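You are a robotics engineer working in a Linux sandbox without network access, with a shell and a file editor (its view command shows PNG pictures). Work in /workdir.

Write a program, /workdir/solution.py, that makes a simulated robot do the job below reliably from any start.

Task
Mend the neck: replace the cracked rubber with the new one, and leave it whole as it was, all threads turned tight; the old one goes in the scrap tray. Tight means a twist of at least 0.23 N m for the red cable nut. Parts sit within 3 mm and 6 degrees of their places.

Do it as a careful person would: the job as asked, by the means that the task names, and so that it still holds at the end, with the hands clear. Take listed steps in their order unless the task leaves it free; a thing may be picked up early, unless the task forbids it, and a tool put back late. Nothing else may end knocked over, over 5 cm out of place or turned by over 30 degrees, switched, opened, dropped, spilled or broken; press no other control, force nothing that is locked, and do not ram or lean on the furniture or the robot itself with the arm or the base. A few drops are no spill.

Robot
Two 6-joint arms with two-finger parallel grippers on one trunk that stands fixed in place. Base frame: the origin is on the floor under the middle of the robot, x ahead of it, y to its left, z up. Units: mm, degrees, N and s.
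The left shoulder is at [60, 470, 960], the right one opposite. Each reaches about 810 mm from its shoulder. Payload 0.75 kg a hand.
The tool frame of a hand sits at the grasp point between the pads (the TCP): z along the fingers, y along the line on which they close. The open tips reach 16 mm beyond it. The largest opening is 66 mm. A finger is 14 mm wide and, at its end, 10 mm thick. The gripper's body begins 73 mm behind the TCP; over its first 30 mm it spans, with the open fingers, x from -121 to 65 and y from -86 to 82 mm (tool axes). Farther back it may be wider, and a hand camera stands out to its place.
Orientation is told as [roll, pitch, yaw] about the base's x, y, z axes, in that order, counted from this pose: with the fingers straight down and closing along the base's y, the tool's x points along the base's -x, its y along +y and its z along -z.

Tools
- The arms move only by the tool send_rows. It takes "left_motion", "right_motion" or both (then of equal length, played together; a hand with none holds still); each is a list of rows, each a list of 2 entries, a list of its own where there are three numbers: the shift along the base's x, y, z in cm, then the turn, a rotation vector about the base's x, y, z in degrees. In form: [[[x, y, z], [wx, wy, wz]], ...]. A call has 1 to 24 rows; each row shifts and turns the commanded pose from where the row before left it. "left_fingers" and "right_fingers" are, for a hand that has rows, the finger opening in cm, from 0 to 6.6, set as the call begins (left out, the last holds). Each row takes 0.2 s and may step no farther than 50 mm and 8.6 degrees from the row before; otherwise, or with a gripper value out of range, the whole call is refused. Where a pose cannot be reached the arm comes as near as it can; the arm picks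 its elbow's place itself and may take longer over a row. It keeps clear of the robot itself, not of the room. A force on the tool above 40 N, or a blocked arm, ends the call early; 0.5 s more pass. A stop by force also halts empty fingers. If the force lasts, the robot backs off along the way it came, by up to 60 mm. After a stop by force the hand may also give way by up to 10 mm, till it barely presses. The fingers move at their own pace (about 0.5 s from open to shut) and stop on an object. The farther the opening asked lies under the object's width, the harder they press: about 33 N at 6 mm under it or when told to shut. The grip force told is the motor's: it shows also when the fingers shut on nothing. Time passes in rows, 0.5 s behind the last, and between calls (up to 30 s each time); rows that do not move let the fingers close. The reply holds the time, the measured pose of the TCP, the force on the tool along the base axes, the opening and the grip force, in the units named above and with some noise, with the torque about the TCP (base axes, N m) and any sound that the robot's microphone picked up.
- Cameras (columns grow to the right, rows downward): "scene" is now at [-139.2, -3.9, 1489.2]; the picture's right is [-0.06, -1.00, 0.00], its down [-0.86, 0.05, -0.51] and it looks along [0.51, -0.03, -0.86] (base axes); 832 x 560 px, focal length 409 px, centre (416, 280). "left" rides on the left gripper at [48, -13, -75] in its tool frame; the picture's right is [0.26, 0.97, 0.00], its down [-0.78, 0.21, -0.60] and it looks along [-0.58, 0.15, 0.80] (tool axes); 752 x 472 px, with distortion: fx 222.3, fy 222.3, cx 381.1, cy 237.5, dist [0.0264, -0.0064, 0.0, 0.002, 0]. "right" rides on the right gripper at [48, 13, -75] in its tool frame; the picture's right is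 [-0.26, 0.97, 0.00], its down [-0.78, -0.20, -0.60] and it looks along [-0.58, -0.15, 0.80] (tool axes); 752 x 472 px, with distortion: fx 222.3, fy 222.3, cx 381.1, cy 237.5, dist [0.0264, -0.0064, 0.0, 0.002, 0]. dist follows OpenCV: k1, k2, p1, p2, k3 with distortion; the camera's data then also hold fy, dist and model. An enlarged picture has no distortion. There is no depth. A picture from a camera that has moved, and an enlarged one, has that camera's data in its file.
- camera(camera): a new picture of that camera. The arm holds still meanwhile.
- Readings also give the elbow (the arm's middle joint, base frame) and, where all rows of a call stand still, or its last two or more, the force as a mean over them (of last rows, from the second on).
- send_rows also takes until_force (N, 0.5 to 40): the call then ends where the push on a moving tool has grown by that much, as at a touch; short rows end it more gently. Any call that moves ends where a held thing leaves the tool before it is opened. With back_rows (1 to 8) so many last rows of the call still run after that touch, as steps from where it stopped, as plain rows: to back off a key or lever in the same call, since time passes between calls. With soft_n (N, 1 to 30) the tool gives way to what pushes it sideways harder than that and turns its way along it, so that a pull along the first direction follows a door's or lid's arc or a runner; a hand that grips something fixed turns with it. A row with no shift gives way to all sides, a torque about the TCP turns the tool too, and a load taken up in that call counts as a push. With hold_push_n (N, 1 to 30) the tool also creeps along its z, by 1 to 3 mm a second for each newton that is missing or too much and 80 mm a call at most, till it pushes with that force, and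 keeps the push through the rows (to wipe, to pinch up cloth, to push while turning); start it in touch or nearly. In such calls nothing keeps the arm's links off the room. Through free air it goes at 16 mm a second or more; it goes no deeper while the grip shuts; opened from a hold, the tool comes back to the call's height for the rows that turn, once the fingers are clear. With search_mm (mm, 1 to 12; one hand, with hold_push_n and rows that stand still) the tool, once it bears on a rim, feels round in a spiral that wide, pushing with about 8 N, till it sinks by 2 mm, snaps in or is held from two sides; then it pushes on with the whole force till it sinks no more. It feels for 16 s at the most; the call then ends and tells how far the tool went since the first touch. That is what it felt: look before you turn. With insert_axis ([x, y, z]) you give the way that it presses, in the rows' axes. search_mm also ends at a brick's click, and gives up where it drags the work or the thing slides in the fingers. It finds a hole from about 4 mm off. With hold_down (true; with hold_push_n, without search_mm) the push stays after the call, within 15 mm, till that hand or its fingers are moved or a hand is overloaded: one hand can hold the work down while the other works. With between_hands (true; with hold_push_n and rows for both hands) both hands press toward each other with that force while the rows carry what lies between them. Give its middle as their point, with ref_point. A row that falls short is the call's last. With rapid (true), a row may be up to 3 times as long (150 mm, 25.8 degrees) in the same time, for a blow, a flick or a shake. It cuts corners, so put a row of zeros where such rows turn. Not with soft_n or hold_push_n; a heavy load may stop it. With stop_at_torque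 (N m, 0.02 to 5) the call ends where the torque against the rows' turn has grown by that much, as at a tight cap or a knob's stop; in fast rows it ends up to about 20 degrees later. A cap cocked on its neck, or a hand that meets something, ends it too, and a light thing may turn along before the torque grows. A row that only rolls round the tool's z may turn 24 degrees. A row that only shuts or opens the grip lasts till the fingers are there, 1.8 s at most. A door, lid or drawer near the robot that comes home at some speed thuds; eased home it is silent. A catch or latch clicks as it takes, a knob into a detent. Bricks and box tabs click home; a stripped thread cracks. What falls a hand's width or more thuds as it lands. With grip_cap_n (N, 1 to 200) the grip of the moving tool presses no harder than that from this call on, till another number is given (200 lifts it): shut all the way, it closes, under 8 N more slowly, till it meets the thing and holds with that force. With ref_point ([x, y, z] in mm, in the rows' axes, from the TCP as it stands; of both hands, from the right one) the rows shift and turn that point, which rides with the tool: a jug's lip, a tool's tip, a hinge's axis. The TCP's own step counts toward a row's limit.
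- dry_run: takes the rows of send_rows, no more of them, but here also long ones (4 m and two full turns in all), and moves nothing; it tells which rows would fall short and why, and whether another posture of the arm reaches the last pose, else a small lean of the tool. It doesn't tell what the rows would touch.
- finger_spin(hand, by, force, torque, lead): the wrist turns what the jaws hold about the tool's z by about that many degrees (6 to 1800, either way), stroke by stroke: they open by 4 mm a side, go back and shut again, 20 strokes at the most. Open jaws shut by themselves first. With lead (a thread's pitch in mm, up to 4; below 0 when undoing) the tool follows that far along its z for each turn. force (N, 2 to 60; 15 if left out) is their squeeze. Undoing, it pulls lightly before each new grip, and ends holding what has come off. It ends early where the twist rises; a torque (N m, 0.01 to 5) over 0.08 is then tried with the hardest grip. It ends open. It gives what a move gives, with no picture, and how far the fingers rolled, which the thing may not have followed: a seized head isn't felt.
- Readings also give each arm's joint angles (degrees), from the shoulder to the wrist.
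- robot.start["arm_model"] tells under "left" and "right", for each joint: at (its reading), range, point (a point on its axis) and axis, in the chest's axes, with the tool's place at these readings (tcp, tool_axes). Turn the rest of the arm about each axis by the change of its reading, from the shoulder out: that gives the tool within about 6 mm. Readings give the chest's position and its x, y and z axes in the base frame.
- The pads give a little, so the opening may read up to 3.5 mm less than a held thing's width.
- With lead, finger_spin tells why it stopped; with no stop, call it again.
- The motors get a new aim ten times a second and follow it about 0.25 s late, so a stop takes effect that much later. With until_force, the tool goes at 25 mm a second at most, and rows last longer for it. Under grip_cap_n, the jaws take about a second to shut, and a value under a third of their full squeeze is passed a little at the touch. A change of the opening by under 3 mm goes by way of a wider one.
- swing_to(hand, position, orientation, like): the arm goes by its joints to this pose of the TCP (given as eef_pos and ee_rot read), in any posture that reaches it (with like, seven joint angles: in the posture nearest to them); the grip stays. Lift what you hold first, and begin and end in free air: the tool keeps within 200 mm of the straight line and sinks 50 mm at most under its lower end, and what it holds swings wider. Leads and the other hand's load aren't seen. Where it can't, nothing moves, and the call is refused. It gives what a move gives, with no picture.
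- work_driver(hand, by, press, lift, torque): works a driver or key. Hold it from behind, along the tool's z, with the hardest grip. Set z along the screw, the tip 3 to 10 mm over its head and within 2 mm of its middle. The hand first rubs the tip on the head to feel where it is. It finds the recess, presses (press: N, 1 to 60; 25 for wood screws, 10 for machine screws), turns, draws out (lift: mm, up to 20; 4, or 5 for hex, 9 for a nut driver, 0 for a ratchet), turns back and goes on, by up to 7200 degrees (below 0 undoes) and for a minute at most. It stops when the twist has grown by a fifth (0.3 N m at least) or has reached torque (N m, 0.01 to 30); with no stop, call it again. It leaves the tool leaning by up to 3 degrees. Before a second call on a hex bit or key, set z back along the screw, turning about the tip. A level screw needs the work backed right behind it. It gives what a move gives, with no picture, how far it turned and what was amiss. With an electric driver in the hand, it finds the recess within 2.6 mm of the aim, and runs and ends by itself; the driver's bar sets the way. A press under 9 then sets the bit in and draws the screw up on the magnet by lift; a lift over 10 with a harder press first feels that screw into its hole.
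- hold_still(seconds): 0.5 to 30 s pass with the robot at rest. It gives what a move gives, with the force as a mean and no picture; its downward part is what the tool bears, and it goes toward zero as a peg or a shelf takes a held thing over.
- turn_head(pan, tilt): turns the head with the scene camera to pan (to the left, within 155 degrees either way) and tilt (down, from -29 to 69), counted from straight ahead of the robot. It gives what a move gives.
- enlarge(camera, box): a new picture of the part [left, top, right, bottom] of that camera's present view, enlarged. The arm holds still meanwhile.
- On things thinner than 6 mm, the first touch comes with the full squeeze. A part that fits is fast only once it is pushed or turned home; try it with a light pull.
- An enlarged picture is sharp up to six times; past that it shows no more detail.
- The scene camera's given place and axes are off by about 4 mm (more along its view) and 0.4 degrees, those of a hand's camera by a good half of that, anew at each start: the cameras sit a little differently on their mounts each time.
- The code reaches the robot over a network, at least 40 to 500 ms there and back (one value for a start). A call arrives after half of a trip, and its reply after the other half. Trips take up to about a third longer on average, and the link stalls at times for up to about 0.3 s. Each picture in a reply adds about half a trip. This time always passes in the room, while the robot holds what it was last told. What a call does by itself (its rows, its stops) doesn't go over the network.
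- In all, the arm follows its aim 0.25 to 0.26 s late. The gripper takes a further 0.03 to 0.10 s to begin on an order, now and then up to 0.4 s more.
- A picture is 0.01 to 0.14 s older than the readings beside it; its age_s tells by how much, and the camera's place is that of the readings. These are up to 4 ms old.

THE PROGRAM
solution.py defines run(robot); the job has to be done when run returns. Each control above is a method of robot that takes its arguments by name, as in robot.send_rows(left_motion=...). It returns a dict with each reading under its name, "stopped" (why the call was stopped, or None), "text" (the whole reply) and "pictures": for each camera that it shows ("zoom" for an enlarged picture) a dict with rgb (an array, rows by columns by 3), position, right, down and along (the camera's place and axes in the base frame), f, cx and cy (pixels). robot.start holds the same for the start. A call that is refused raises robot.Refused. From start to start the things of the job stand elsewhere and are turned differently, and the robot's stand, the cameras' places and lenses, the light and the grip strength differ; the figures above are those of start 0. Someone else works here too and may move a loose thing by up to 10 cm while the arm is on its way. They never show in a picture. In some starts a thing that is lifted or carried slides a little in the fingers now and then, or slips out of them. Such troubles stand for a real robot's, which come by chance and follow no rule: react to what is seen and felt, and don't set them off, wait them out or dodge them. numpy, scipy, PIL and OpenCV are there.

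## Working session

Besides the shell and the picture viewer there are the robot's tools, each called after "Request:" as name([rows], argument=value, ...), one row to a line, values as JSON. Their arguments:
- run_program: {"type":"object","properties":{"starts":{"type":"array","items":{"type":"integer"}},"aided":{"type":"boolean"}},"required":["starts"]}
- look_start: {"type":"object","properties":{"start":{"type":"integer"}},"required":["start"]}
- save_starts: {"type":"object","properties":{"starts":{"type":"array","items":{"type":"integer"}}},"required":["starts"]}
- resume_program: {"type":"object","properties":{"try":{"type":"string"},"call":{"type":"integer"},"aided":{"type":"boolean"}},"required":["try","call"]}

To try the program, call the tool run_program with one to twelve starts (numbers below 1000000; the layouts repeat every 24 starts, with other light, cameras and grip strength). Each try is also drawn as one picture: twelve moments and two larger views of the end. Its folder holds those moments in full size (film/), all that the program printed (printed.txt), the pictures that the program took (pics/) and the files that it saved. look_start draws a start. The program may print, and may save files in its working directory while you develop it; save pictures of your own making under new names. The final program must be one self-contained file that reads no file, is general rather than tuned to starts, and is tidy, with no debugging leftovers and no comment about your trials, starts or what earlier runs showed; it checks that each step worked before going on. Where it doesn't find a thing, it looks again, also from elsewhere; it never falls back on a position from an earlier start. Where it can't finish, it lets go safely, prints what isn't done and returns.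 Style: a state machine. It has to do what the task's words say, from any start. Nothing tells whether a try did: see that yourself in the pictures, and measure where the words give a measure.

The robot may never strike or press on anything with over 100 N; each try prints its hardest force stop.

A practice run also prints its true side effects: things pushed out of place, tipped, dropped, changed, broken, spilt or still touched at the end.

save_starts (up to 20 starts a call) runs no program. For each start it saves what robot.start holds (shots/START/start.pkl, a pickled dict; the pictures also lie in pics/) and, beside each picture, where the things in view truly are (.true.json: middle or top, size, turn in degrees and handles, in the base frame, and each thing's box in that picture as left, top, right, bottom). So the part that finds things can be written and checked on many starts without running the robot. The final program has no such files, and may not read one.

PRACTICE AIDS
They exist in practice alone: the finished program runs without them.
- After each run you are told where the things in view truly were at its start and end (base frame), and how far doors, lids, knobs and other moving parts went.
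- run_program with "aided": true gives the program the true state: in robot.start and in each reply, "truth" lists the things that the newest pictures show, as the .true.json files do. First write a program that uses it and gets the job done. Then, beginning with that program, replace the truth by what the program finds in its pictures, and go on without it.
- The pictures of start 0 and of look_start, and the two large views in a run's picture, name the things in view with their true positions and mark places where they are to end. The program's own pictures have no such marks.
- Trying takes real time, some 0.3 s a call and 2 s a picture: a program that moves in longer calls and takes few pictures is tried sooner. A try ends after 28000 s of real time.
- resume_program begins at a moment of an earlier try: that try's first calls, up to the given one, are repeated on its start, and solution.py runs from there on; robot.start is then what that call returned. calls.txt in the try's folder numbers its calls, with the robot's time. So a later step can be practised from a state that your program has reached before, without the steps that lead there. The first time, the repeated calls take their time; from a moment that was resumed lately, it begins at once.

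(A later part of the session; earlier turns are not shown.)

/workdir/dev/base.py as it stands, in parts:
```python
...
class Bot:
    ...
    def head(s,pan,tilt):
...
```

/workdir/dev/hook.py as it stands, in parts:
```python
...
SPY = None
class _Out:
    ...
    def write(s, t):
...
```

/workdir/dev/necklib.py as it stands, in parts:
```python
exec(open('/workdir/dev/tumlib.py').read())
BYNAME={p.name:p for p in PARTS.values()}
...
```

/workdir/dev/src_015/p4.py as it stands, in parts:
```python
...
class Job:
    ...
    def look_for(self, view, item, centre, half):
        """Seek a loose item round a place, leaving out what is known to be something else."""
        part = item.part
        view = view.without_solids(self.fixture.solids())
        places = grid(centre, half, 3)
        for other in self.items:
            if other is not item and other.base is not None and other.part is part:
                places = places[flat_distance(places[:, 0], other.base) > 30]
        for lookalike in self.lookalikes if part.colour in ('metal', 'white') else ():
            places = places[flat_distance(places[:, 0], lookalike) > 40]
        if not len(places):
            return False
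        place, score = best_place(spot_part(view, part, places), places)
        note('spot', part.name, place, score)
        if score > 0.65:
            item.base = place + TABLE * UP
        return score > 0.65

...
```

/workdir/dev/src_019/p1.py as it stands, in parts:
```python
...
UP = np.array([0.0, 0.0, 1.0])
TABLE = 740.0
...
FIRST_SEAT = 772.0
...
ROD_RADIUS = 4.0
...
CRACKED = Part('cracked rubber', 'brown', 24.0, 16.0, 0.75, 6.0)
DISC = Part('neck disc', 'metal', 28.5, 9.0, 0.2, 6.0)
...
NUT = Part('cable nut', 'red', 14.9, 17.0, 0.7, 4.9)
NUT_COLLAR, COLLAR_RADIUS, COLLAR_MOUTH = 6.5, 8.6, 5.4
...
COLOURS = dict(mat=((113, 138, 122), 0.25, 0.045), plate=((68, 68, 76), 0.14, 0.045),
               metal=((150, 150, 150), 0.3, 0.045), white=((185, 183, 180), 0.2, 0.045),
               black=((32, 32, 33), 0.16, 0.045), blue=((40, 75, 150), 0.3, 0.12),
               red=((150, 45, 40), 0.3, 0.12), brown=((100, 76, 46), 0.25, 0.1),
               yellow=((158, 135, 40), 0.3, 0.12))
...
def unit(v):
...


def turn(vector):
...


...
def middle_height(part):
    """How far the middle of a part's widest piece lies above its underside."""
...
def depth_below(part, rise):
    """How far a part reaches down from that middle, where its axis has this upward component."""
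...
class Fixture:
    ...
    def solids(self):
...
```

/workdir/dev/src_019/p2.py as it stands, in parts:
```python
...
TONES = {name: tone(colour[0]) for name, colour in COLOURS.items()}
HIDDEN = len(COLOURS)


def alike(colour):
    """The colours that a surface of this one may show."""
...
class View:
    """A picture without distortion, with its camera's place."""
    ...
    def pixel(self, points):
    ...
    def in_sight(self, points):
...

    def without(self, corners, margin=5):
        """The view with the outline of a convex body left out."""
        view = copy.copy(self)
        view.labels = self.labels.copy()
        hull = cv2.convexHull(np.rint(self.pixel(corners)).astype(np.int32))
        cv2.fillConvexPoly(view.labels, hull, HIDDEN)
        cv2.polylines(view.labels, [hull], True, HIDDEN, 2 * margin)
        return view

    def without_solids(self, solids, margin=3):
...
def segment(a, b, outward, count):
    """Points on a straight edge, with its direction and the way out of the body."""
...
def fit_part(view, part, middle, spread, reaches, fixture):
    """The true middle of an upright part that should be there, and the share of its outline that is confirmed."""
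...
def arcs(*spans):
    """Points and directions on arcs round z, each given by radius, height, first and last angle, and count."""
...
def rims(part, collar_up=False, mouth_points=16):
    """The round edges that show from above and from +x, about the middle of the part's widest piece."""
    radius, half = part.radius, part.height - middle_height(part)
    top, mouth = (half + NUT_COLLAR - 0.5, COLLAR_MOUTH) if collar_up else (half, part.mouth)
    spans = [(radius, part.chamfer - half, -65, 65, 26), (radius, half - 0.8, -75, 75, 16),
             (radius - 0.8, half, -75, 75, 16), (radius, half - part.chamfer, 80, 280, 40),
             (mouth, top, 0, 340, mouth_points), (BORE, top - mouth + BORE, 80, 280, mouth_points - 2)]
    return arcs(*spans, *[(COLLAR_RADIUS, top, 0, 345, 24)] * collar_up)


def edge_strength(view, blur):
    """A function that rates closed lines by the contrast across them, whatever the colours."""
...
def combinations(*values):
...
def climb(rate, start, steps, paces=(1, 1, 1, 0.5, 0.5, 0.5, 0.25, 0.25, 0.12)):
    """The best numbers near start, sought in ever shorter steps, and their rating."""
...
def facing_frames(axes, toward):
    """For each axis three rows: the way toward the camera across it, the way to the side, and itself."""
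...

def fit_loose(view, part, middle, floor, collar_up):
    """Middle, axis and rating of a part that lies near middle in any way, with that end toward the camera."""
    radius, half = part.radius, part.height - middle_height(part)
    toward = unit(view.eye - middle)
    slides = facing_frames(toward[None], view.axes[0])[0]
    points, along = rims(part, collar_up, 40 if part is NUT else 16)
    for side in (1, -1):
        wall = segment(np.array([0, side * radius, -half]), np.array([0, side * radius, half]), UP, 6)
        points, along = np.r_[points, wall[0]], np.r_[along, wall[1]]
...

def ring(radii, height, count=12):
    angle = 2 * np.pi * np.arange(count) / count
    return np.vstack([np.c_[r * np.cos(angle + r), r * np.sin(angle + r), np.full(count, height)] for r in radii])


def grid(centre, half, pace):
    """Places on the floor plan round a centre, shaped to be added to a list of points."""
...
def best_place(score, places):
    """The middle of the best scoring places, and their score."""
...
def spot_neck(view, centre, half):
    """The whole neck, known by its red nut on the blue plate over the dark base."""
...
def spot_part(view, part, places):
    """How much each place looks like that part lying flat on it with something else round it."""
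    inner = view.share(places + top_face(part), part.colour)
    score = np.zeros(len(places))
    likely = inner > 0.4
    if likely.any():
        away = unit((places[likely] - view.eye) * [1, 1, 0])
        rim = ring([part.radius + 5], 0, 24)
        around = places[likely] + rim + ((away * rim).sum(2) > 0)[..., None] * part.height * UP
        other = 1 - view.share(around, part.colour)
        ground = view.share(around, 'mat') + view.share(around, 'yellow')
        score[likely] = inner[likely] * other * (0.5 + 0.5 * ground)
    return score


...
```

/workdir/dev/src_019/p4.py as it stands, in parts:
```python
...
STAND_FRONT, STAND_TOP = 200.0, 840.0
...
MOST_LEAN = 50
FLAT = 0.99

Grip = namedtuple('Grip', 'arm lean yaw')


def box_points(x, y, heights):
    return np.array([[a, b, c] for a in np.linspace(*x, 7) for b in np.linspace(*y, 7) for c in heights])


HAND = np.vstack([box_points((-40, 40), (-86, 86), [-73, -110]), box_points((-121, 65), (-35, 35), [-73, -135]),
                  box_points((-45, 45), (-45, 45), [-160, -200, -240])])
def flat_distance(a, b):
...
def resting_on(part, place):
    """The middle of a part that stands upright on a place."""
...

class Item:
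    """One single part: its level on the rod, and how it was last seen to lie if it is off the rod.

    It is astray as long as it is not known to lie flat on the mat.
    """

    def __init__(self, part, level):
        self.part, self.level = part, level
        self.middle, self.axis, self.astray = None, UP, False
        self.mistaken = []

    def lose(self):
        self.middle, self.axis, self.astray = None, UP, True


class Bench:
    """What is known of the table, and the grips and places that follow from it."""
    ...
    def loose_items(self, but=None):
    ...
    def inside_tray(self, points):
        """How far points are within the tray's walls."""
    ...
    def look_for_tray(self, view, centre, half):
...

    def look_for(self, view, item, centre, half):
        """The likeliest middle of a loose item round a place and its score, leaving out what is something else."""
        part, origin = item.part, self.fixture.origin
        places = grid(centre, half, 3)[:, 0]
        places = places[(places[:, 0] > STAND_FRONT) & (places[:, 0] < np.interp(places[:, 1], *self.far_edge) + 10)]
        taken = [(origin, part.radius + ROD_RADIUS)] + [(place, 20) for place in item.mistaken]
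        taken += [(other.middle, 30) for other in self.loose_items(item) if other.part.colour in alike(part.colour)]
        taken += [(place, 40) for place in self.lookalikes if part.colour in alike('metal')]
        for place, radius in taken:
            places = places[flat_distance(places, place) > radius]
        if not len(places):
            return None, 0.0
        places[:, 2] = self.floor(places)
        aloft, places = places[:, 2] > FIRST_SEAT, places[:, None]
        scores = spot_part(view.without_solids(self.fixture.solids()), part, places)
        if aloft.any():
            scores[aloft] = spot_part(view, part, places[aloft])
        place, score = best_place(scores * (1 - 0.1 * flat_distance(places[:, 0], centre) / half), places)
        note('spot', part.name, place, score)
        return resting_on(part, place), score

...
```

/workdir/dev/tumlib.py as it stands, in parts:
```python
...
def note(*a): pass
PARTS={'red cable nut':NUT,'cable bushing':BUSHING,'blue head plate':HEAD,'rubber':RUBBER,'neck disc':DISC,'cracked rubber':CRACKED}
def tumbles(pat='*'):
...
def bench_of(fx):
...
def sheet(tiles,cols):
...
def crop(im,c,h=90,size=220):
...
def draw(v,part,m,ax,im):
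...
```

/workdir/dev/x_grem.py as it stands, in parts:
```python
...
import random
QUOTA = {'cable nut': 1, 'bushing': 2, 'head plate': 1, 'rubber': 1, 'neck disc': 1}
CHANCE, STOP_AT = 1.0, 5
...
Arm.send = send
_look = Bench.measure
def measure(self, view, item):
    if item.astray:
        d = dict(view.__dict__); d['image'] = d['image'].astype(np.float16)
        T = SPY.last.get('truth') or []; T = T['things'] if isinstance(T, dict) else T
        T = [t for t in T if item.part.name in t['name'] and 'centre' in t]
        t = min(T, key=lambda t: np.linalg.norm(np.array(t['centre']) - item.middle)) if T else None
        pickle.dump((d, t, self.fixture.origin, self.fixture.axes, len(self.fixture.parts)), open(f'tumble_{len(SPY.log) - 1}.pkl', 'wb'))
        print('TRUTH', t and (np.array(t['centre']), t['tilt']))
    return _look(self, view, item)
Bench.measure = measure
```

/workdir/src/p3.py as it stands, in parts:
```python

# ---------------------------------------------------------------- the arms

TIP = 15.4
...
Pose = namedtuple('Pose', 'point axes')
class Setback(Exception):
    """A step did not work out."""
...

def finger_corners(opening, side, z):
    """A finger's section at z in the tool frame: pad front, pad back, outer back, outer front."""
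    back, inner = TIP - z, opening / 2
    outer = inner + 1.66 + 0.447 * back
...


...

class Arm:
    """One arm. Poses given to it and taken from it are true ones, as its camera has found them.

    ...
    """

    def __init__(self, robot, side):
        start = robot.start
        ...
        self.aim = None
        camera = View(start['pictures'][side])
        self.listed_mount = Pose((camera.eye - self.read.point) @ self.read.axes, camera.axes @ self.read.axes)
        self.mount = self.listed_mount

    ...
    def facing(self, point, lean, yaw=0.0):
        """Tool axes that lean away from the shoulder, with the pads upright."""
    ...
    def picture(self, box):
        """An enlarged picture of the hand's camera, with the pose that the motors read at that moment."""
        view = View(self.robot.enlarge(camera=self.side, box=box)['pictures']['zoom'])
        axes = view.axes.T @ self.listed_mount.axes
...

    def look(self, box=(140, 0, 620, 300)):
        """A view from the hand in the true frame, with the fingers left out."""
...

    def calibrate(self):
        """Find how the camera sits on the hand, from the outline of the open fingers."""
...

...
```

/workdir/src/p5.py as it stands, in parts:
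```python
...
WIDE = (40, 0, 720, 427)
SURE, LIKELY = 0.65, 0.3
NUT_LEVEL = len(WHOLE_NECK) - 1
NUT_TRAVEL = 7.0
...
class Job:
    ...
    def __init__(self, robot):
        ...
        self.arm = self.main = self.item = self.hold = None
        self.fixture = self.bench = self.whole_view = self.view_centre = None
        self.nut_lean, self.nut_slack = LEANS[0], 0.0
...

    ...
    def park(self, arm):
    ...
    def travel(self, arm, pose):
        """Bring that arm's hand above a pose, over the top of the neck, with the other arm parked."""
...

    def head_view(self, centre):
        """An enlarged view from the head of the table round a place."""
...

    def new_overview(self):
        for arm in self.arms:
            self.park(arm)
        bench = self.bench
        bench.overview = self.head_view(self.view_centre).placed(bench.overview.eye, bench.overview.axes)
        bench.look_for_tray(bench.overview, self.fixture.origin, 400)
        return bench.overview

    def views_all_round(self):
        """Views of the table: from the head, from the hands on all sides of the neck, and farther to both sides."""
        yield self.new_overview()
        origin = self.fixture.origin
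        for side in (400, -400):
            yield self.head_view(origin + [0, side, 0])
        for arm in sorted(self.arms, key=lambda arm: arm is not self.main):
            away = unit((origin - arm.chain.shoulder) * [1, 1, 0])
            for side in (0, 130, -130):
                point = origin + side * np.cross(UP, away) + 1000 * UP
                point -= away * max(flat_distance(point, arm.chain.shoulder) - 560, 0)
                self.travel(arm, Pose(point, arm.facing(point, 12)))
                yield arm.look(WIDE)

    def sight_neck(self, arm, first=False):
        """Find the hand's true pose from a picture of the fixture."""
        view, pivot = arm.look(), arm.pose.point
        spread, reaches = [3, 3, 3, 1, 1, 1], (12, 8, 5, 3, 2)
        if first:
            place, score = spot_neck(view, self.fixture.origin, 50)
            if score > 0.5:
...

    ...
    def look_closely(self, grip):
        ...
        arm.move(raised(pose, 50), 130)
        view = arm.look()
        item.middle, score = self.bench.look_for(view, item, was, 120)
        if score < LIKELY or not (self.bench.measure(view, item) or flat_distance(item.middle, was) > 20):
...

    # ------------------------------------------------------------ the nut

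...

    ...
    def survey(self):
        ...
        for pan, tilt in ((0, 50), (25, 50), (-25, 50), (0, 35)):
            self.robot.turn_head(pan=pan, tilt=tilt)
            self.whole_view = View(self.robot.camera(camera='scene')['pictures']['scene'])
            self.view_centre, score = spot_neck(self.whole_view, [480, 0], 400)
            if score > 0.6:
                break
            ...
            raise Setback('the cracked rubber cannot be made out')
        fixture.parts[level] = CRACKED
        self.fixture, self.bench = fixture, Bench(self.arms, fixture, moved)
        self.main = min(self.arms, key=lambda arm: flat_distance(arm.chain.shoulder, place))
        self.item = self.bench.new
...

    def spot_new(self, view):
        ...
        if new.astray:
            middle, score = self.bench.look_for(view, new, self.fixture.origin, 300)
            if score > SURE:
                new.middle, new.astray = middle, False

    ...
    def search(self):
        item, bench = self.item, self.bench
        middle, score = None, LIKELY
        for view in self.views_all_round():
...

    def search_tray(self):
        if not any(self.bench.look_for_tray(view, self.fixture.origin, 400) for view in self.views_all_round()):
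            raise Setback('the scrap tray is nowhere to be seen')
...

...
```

```bash
cd /workdir && python3 - <<'E'
p='src/p2.py'; s=open(p).read()
s=s.replace('''    def without(self, corners, margin=5):''','''    def box_round(self, point):
        """The part of a whole view that, enlarged, shows a place as large as the fits want it."""
        size = np.array(self.labels.shape[::-1])
        half = size / 2 / np.clip(PIXELS_PER_MM * ((point - self.eye) @ self.axes[2]) / self.focal, 1.2, 6)
        centre = np.clip(self.pixel(point), half, size - half)
        return np.r_[centre - half, centre + half].astype(int)

    def without(self, corners, margin=5):''')
s=s.replace('''HIDDEN = len(COLOURS)
''','''HIDDEN = len(COLOURS)
PIXELS_PER_MM = 2.8
''')
old=s[s.index("def fit_loose("):s.index("def ring(")]
new='''Sighting = namedtuple('Sighting', 'rating middle axis')


def fit_loose(view, part, middle, floor, collar_up):
    """The sighting of a part that lies near middle in any way, with that end toward the camera."""
    radius, half = part.radius, part.height - middle_height(part)
    toward = unit(view.eye - middle)
    slides = facing_frames(toward[None], view.axes[0])[0]
    points, along = rims(part, collar_up, 40 if part is NUT else 16)
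    for side in (1, -1):
        wall = segment(np.array([0, side * radius, -half]), np.array([0, side * radius, half]), UP, 6)
        points, along = np.r_[wall[0], points], np.r_[wall[1], along]
    inside, outside = (arcs((radius + by, half + by, 90, 270, 14), (radius + by, -half - by, -90, 90, 14))[0]
                       for by in (-1.8, 2.2))
    if part is NUT:
        inside = np.r_[inside, ring([COLLAR_RADIUS - 2], (half + NUT_COLLAR - 1.5) * (1 if collar_up else -1))]

    def placed(changes):
        return middle + changes[:, :3] @ slides, turn(np.radians(changes[:, 3:]) @ slides[:2]) @ toward

    def rate(changes):
        middles, axes = placed(changes)
        frames = facing_frames(axes, view.eye - middles)
        within, without = (view.share(middles[:, None] + p @ frames, part.colour) for p in (inside, outside))
        rise = axes[:, 2] * (-1 if collar_up else 1)
        aloft = middles[:, 2] - depth_below(part, rise) - floor
        doubt = (np.minimum(aloft, 0) / 20) ** 2 + (np.maximum(aloft, 0) / 60) ** 2
        doubt += 0.25 * np.minimum(np.abs(np.sin(2 * np.arccos(np.clip(rise, -1, 1)))) / 0.5, 1) ** 2
        doubt += np.maximum(np.linalg.norm(changes[:, 3:], axis=1) - 92, 0)
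        return strength(middles[:, None] + points @ frames, along @ frames) + within - without - doubt

    near = np.arange(-4, 5) * radius / 7
    tries = combinations(near, near, [0, 20], *[np.arange(-90, 91, 15)] * 2)
    tries = tries[np.linalg.norm(tries[:, 3:], axis=1) < 95]
    strength = edge_strength(view, 3.0)
    ratings, starts = rate(tries), []
    for _ in range(5):
        start = tries[ratings.argmax()]
        ratings[np.linalg.norm(tries[:, 3:] - start[3:], axis=1) < 40] = -np.inf
        starts.append(climb(rate, start, [1, 1, 5, 5, 5], (1, 1, 1, 1, 0.5))[0])
    strength = edge_strength(view, 0.8)
    change, rating = max((climb(rate, start, [0.5, 0.5, 2, 3, 3]) for start in starts), key=lambda found: found[1])
    (middle,), (axis,) = placed(change[None])
    if collar_up:
        frame = facing_frames(axis[None], view.eye - middle)
        collar_rim, = strength(middle + points[-COLLAR_POINTS:] @ frame, along[-COLLAR_POINTS:] @ frame)
        return Sighting(rating + 0.4 * (collar_rim - 1), middle, -axis)
    return Sighting(rating, middle, axis)


'''
s=s.replace(old,new)
s=s.replace("return arcs(*spans, *[(COLLAR_RADIUS, top, 0, 345, 24)] * collar_up)","return arcs(*spans, *[(COLLAR_RADIUS, top, 0, 345, COLLAR_POINTS)] * collar_up)")
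s=s.replace("PIXELS_PER_MM = 2.8\n","PIXELS_PER_MM = 2.8\nCOLLAR_POINTS = 24\n")
open(p,'w').write(s)

p='src/p3.py'; s=open(p).read()
s=s.replace("""        camera = View(start['pictures'][side])
        self.listed_mount = Pose((camera.eye - self.read.point) @ self.read.axes, camera.axes @ self.read.axes)
""","""        self.lens = View(start['pictures'][side])
        self.listed_mount = Pose((self.lens.eye - self.read.point) @ self.read.axes, self.lens.axes @ self.read.axes)
""")
old=s[s.index("    def look(self, box=(140"):s.index("    def calibrate(self):")]
new='''    def mounted(self, view):
        """A view of the hand's camera, placed in the true frame."""
        pose = self.pose
        return view.placed(pose.point + pose.axes @ self.mount.point, self.mount.axes @ pose.axes.T)

    def look(self, box=(140, 0, 620, 300)):
        """A view from the hand, with the fingers left out."""
        view = self.picture(box).placed(*self.mount)
        for side in (1, -1):
            view = view.without(np.r_[finger_corners(self.opening, side, TIP), finger_corners(self.opening, side, -45)])
        return self.mounted(view)

    def look_at(self, point):
        return self.look(self.mounted(self.lens).box_round(point))

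'''
s=s.replace(old,new)
s=s.replace("view = View(self.robot.enlarge(camera=self.side, box=box)['pictures']['zoom'])","view = enlarged(self.robot, self.side, box)")
s=s.replace("class Arm:",'''def enlarged(robot, camera, box):
    return View(robot.enlarge(camera=camera, box=[int(edge) for edge in box])['pictures']['zoom'])


class Head:
    """The head's camera, turned one way."""

    def __init__(self, robot, pan, tilt):
        robot.turn_head(pan=pan, tilt=tilt)
        self.robot, self.whole = robot, View(robot.camera(camera='scene')['pictures']['scene'])

    def look(self, box):
        return enlarged(self.robot, 'scene', box).placed(self.whole.eye, self.whole.axes)

    def look_at(self, point):
        return self.look(self.whole.box_round(point))

    def look_round(self, centre):
        """A view of the table round a place."""
        corners = self.whole.pixel(centre + box_points((-230, 280), (-330, 330), [TABLE]))
        size = self.whole.labels.shape[::-1]
        return self.look(np.r_[np.clip(corners.min(0), 0, size), np.clip(corners.max(0), 0, size)])

    def adopt(self, view):
        self.whole = self.whole.placed(view.eye, view.axes)


class Arm:''')
s=s.replace('''def finger_corners(''','''def box_points(x, y, heights):
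    return np.array([[a, b, c] for a in np.linspace(*x, 7) for b in np.linspace(*y, 7) for c in heights])


def finger_corners(''',1)
s=s.replace("# ---------------------------------------------------------------- the arms","# ---------------------------------------------------------------- the head and the arms")
open(p,'w').write(s)

p='src/p4.py'; s=open(p).read()
s=s.replace('''def box_points(x, y, heights):
    return np.array([[a, b, c] for a in np.linspace(*x, 7) for b in np.linspace(*y, 7) for c in heights])


''','')
s=s.replace("Grip = namedtuple('Grip', 'arm lean yaw')\n\n\nHAND","Grip = namedtuple('Grip', 'arm lean yaw')\n\nHAND")
old=s[s.index("    def look_for(self, view, item, centre, half):"):]
new='''    def candidates(self, view, item, centre, half):
        """The likeliest middles of a loose item round a place, with their scores, leaving out what is something else."""
        part, origin = item.part, self.fixture.origin
        places = grid(centre, half, 3)[:, 0]
        places = places[(places[:, 0] > STAND_FRONT) & (places[:, 0] < np.interp(places[:, 1], *self.far_edge) + 10)]
        places[:, 2] = self.floor(places)
        taken = [(origin, np.where(places[:, 2] > FIRST_SEAT, part.radius + ROD_RADIUS, 0.6 * part.radius + DISC.radius))]
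        taken += [(place, 20) for place in item.mistaken]
        taken += [(other.middle, 30) for other in self.loose_items(item) if other.part.colour in alike(part.colour)]
        taken += [(place, 40) for place in self.lookalikes if part.colour in alike('metal')]
        places = places[np.all([flat_distance(places, place) > radius for place, radius in taken], 0)]
        aloft, places = places[:, 2] > FIRST_SEAT, places[:, None]
        scores = spot_part(view.without_solids(self.fixture.solids()), part, places)
        scores[aloft] = spot_part(view, part, places[aloft])
        scores *= 1 - 0.1 * flat_distance(places[:, 0], centre) / half
        for _ in range(3):
            if scores.max(initial=0) > LIKELY_SCORE:
                place, score = best_place(scores, places)
                note('spot', part.name, place, score)
                yield resting_on(part, place), score
                scores[flat_distance(places[:, 0], place) < 1.3 * part.radius] = 0

    def measure(self, view, item, near):
        """The sighting of a loose item at a place where it may be."""
        part, floor = item.part, self.floor(near)
        if floor <= FIRST_SEAT:
            view, floor = view.without_solids(self.fixture.solids()), TABLE
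        middle, share = fit_part(view, part, near, [5, 5, 2, 1, 1, 0.1], (14, 9, 5, 3, 2), self.fixture)
        note('fit', middle, share)
        if share > 0.6 and not item.astray and part is not NUT:
            return Sighting(np.inf, middle, UP)
        fits = [fit_loose(view, part, near, floor, collar_up) for collar_up in {False, part is NUT}]
        rating, loose, axis = max(fits, key=lambda fit: fit.rating)
        note('loose', loose, axis * 57, [round(float(fit.rating), 2) for fit in fits])
        axis = axis if part is NUT else axis * np.sign(axis[2])
        axis = np.sign(axis[2]) * UP if abs(axis[2]) > FLAT else axis
        agrees = share > 0.6 and axis[2] > FLAT and np.linalg.norm(middle - loose) < 4
        return Sighting(rating, middle if agrees else loose, axis)

    def record(self, item, sighting):
        item.middle, item.axis = sighting.middle, sighting.axis
        item.astray = bool(item.axis[2] < FLAT or self.floor(item.middle) > TABLE)
'''
s=s.replace(old,new)
s=s.replace("FLAT = 0.99\n","FLAT = 0.99\nLIKELY_SCORE, SURE_SCORE = 0.3, 0.65\nLIKELY_RATING, FAIR_RATING, SURE_RATING = 2.0, 2.45, 2.8\n")
s=s.replace('''class Item:''','''def best_of(sightings):
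    """The first sure sighting, or else the best one."""
    best = Sighting(0.0, None, UP)
    for sighting in sightings:
        if sighting.rating > best.rating:
            best = sighting
        if best.rating > SURE_RATING:
            break
    return best


class Item:''')
open(p,'w').write(s)

p='src/p5.py'; s=open(p).read()
s=s.replace("SURE, LIKELY = 0.65, 0.3\n","")
s=s.replace("self.fixture = self.bench = self.whole_view = self.view_centre = None","self.fixture = self.bench = self.head = None")
old=s[s.index("    def head_view(self, centre):"):s.index("    def sight_neck(")]
new='''    def new_overview(self):
        for arm in self.arms:
            self.park(arm)
        bench = self.bench
        bench.overview = self.head.look_round(self.fixture.origin)
        bench.look_for_tray(bench.overview, self.fixture.origin, 400)
        return bench.overview

    def views_all_round(self):
        """Cameras with their views of the table: the head's, then those of the hands on all sides of the neck."""
        yield self.head, self.new_overview()
        origin = self.fixture.origin
        for side in (400, -400):
            yield self.head, self.head.look_round(origin + [0, side, 0])
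        for arm in sorted(self.arms, key=lambda arm: arm is not self.main):
            away = unit((origin - arm.chain.shoulder) * [1, 1, 0])
            for side in (0, 130, -130):
                point = origin + side * np.cross(UP, away) + 1000 * UP
                point -= away * max(flat_distance(point, arm.chain.shoulder) - 560, 0)
                self.travel(arm, Pose(point, arm.facing(point, 12)))
                yield arm, arm.look(WIDE)

    def sightings(self, camera, view, centre, half):
        """The item at hand as measured in enlarged pictures of its likeliest places in a camera's view."""
        for place, _ in self.bench.candidates(view, self.item, centre, half):
            yield self.bench.measure(camera.look_at(place), self.item, place)

'''
s=s.replace(old,new)
old=s[s.index("        view = arm.look()\n        item.middle, score = self.bench.look_for"):s.index("    # ------------------------------------------------------------ the nut")]
new='''        seen = self.bench.measure(arm.look_at(was), item, was)
        if seen.rating < SURE_RATING:
            seen = best_of(itertools.chain([seen], self.sightings(arm, arm.look(WIDE), was, 120)))
        if seen.rating < FAIR_RATING:
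            item.mistaken.append(was)
            item.lose()
            raise Setback(f'the {item.part.name} is not where it was seen')
        self.bench.record(item, seen)

'''
s=s.replace(old,new)
s=s.replace('''            self.robot.turn_head(pan=pan, tilt=tilt)
            self.whole_view = View(self.robot.camera(camera='scene')['pictures']['scene'])
            self.view_centre, score = spot_neck(self.whole_view, [480, 0], 400)
''','''            self.head = Head(self.robot, pan, tilt)
            place, score = spot_neck(self.head.whole, [480, 0], 400)
''')
s=s.replace('''        view = self.head_view(self.view_centre)
        place = spot_neck(view, self.view_centre, 30)[0]
''','''        view = self.head.look_round(place)
        place = spot_neck(view, place, 30)[0]
''')
s=s.replace('''        fixture.parts[level] = CRACKED
''','''        fixture.parts[level] = CRACKED
        self.head.adopt(moved)
''')
s=s.replace('''            middle, score = self.bench.look_for(view, new, self.fixture.origin, 300)
            if score > SURE:
''','''            middle, score = next(self.bench.candidates(view, new, self.fixture.origin, 300), (None, 0))
            if score > SURE_SCORE:
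''')
old=s[s.index("        middle, score = None, LIKELY"):s.index("    def search_tray(self):")]
new='''        seen = best_of(sighting for camera, view in self.views_all_round()
                       for sighting in self.sightings(camera, view, self.fixture.origin, 700))
        if seen.rating < LIKELY_RATING:
            item.mistaken.clear()
            raise Setback(f'the {item.part.name} is nowhere to be seen')
        item.middle, item.axis = seen.middle, seen.axis if seen.rating > FAIR_RATING else UP
        if item is bench.scrap and bench.inside_tray(item.middle) > 15:
            item.astray, self.scrapped = False, True
        return self.plan

'''
s=s.replace(old,new)
s=s.replace("self.fixture.origin, 400) for view in self.views_all_round())","self.fixture.origin, 400) for _, view in self.views_all_round())")
open(p,'w').write(s)
E
cat > dev/t_loose.py <<'E'
exec(open('/workdir/dev/tumlib.py').read())
T=[]
for n,v,t,fx in tumbles(sys.argv[1] if len(sys.argv)>1 else '*'):
    part=PARTS[t['name']]; c=t['centre']; b=bench_of(fx); it=Item(part,0); it.astray=True
    if v.in_sight(c+ring([part.radius],0))<0.9 or (flat_distance(c,fx.origin)<10): continue
    t0=time.time()
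    S=[b.measure(v,it,p) for p,_ in b.candidates(v,it,c+[6,-5,0],40)]; r,m,ax=best_of(S)
    if m is None: print(n,'none'); continue
    tilt=np.degrees(np.arccos(ax[2])); want=t['tilt'] if part is NUT else min(t['tilt'],180-t['tilt'])
    bad=r<2.6 or abs(tilt-want)>10 or np.linalg.norm((m-c)[:2])>8 or len(S)>1
    if bad or len(sys.argv)>2:
        print(n,part.name,'tilt',t['tilt'],'fit %.0f'%tilt,m-c,[round(float(s.rating),2) for s in S],'%.1fs'%(time.time()-t0))
        im=np.clip(v.image,0,255).astype(np.uint8)[:,:,::-1].copy(); draw(v,part,m,ax,im); T.append(crop(im,v.pixel(c),110))
        cv2.putText(T[-1],n,(3,14),0,0.5,(255,255,255))
sheet(T,6)
E
time python3 dev/t_loose.py
```

```text
14_142 bushing tilt 18 fit 21 [ 2.  -0.2 -2.1] [2.91, 2.22] 2.9s
2_166 bushing tilt 0 fit 0 [-0.7  1.6  0.5] [3.64, 2.24] 2.5s
3_176 none
9_162 rubber tilt 90 fit 89 [-13.5   0.    0.1] [2.72] 1.2s
f014s13_306 cable nut tilt 0 fit 180 [ 3.6 -0.9  2.6] [3.47] 3.8s
f014s13_326 cable nut tilt 0 fit 180 [ 3.4 -1.1  2.4] [3.72] 3.3s
f014s13_346 cable nut tilt 0 fit 180 [ 3.8 -1.   2. ] [3.67] 3.9s
g18s11_131 bushing tilt 90 fit 85 [-2.7  5.3  5.4] [3.33, 3.33] 2.5s
g18s11_217 rubber tilt 157 fit 25 [6.5 4.8 3.4] [2.79] 1.3s
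g18s11_226 rubber tilt 157 fit 24 [11.2  6.   6.3] [2.34] 1.2s
g18s11_312 rubber tilt 0 fit 0 [10.3  4.7  3.9] [3.72, 3.72] 2.5s
g18s11_325 rubber tilt 157 fit 24 [-3.1 28.   5.4] [2.8, 2.16] 2.6s
g18s11_387 rubber tilt 0 fit 0 [10.6  2.5  1.8] [3.72, 3.72] 2.5s
g18s8_130 bushing tilt 0 fit 0 [2.5 3.3 0.5] [3.27, 3.27] 2.7s
g18s8_207 rubber tilt 90 fit 89 [-0.2  2.9  1.9] [2.96, 3.26] 2.7s
g18s8_247 rubber tilt 90 fit 89 [1.2 1.7 0.2] [3.09, 3.31] 2.6s
real	2m19.508s
user	1m50.132s
sys	0m28.855s
```

```bash
cd /workdir && sed -i 's/LIKELY_SCORE, SURE_SCORE = 0.3, 0.65/LIKELY_SCORE, SURE_SCORE = 0.2, 0.65/; s/= 2.0, 2.45, 2.8/= 2.0, 2.3, 2.8/' src/p4.py && sed -i 's/likely = inner > 0.4/likely = inner > 0.3/' src/p2.py && cat > /tmp/v.py <<'E'
exec(open('/workdir/dev/tumlib.py').read())
def note(*a): print(*a)
for n,v,t,fx in tumbles('3_176'):
    part=PARTS[t['name']]; c=t['centre']; b=bench_of(fx); it=Item(part,0); it.astray=True; print(c-fx.origin)
    S=[b.measure(v,it,p) for p,_ in b.candidates(v,it,c+[6,-5,0],120)]
    PAL=np.array([c[0] for c in COLOURS.values()]+[(255,0,255)],np.uint8)
    cv2.imwrite('m.png',cv2.resize(np.hstack([np.clip(v.image,0,255).astype(np.uint8),PAL[v.labels]])[:,:,::-1],None,fx=0.7,fy=0.7))
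E
python3 /tmp/v.py
```

```text
[ -6.  45. 781.]
spot neck disc [524.5 113.  752. ] 0.29324795582058155
fit [525.4 110.5 756.6] 0.16326530612244897
loose [497.3 116.6 768.5] [11.4 55.5 -6.7] [2.88]
spot neck disc [445.  55. 752.] 0.2622815371952187
fit [445.5  56.3 756.4] 0.11538461538461539
loose [446.8  66.1 767.9] [55.8  0.6 11.6] [2.12]
```

View /workdir/m.png

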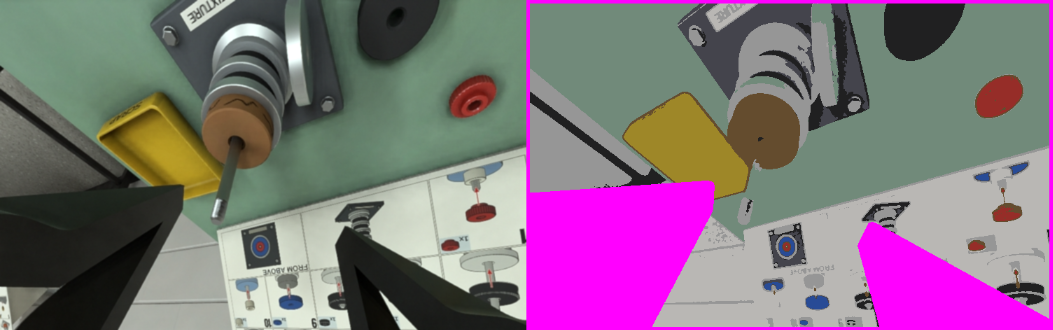

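```bash
cd /workdir && python3 - <<'E'
p='src/p4.py'; s=open(p).read()
s=s.replace("""            view, floor = view.without_solids(self.fixture.solids()), TABLE
""","""            view = view.without_solids(self.fixture.solids())
            floor = self.floor(near + ring([0.7 * part.radius], 0)).min()
""")
open(p,'w').write(s)
p='dev/x_grem.py'; s=open(p).read()
s=s[:s.index("_look = Bench.measure")]+'''_look = Bench.measure
def measure(self, view, item, near):
    seen = _look(self, view, item, near)
    if item.astray:
        d = dict(view.__dict__); d['image'] = d['image'].astype(np.float16)
        T = SPY.last.get('truth') or []; T = T['things'] if isinstance(T, dict) else T
        T = [t for t in T if item.part.name in t['name'] and 'centre' in t]
        o = self.fixture.origin; off = o - [385 + 50 * round((o[0] - 385) / 50), 23 + 50 * round((o[1] - 23) / 50), 0]
        t = min(T, key=lambda t: np.linalg.norm(np.array(t['centre']) + off - near)) if T else None
        pickle.dump((d, t, self.fixture.origin, self.fixture.axes, len(self.fixture.parts), near), open(f'tumble_{len(SPY.log) - 1}.pkl', 'wb'))
        print('TRUTH', 'head' if view.eye[2] > 1300 else 'hand', t and (seen.middle - off - t['centre'], t['tilt']), round(float(np.degrees(np.arccos(seen.axis[2])))), round(float(seen.rating), 2))
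    return seen
Bench.measure = measure
'''
s=s.replace("'bushing': 2","'bushing': 1")
open(p,'w').write(s)
E
./mk.sh dev/x_grem.py && echo ok
```

```text
ok
```

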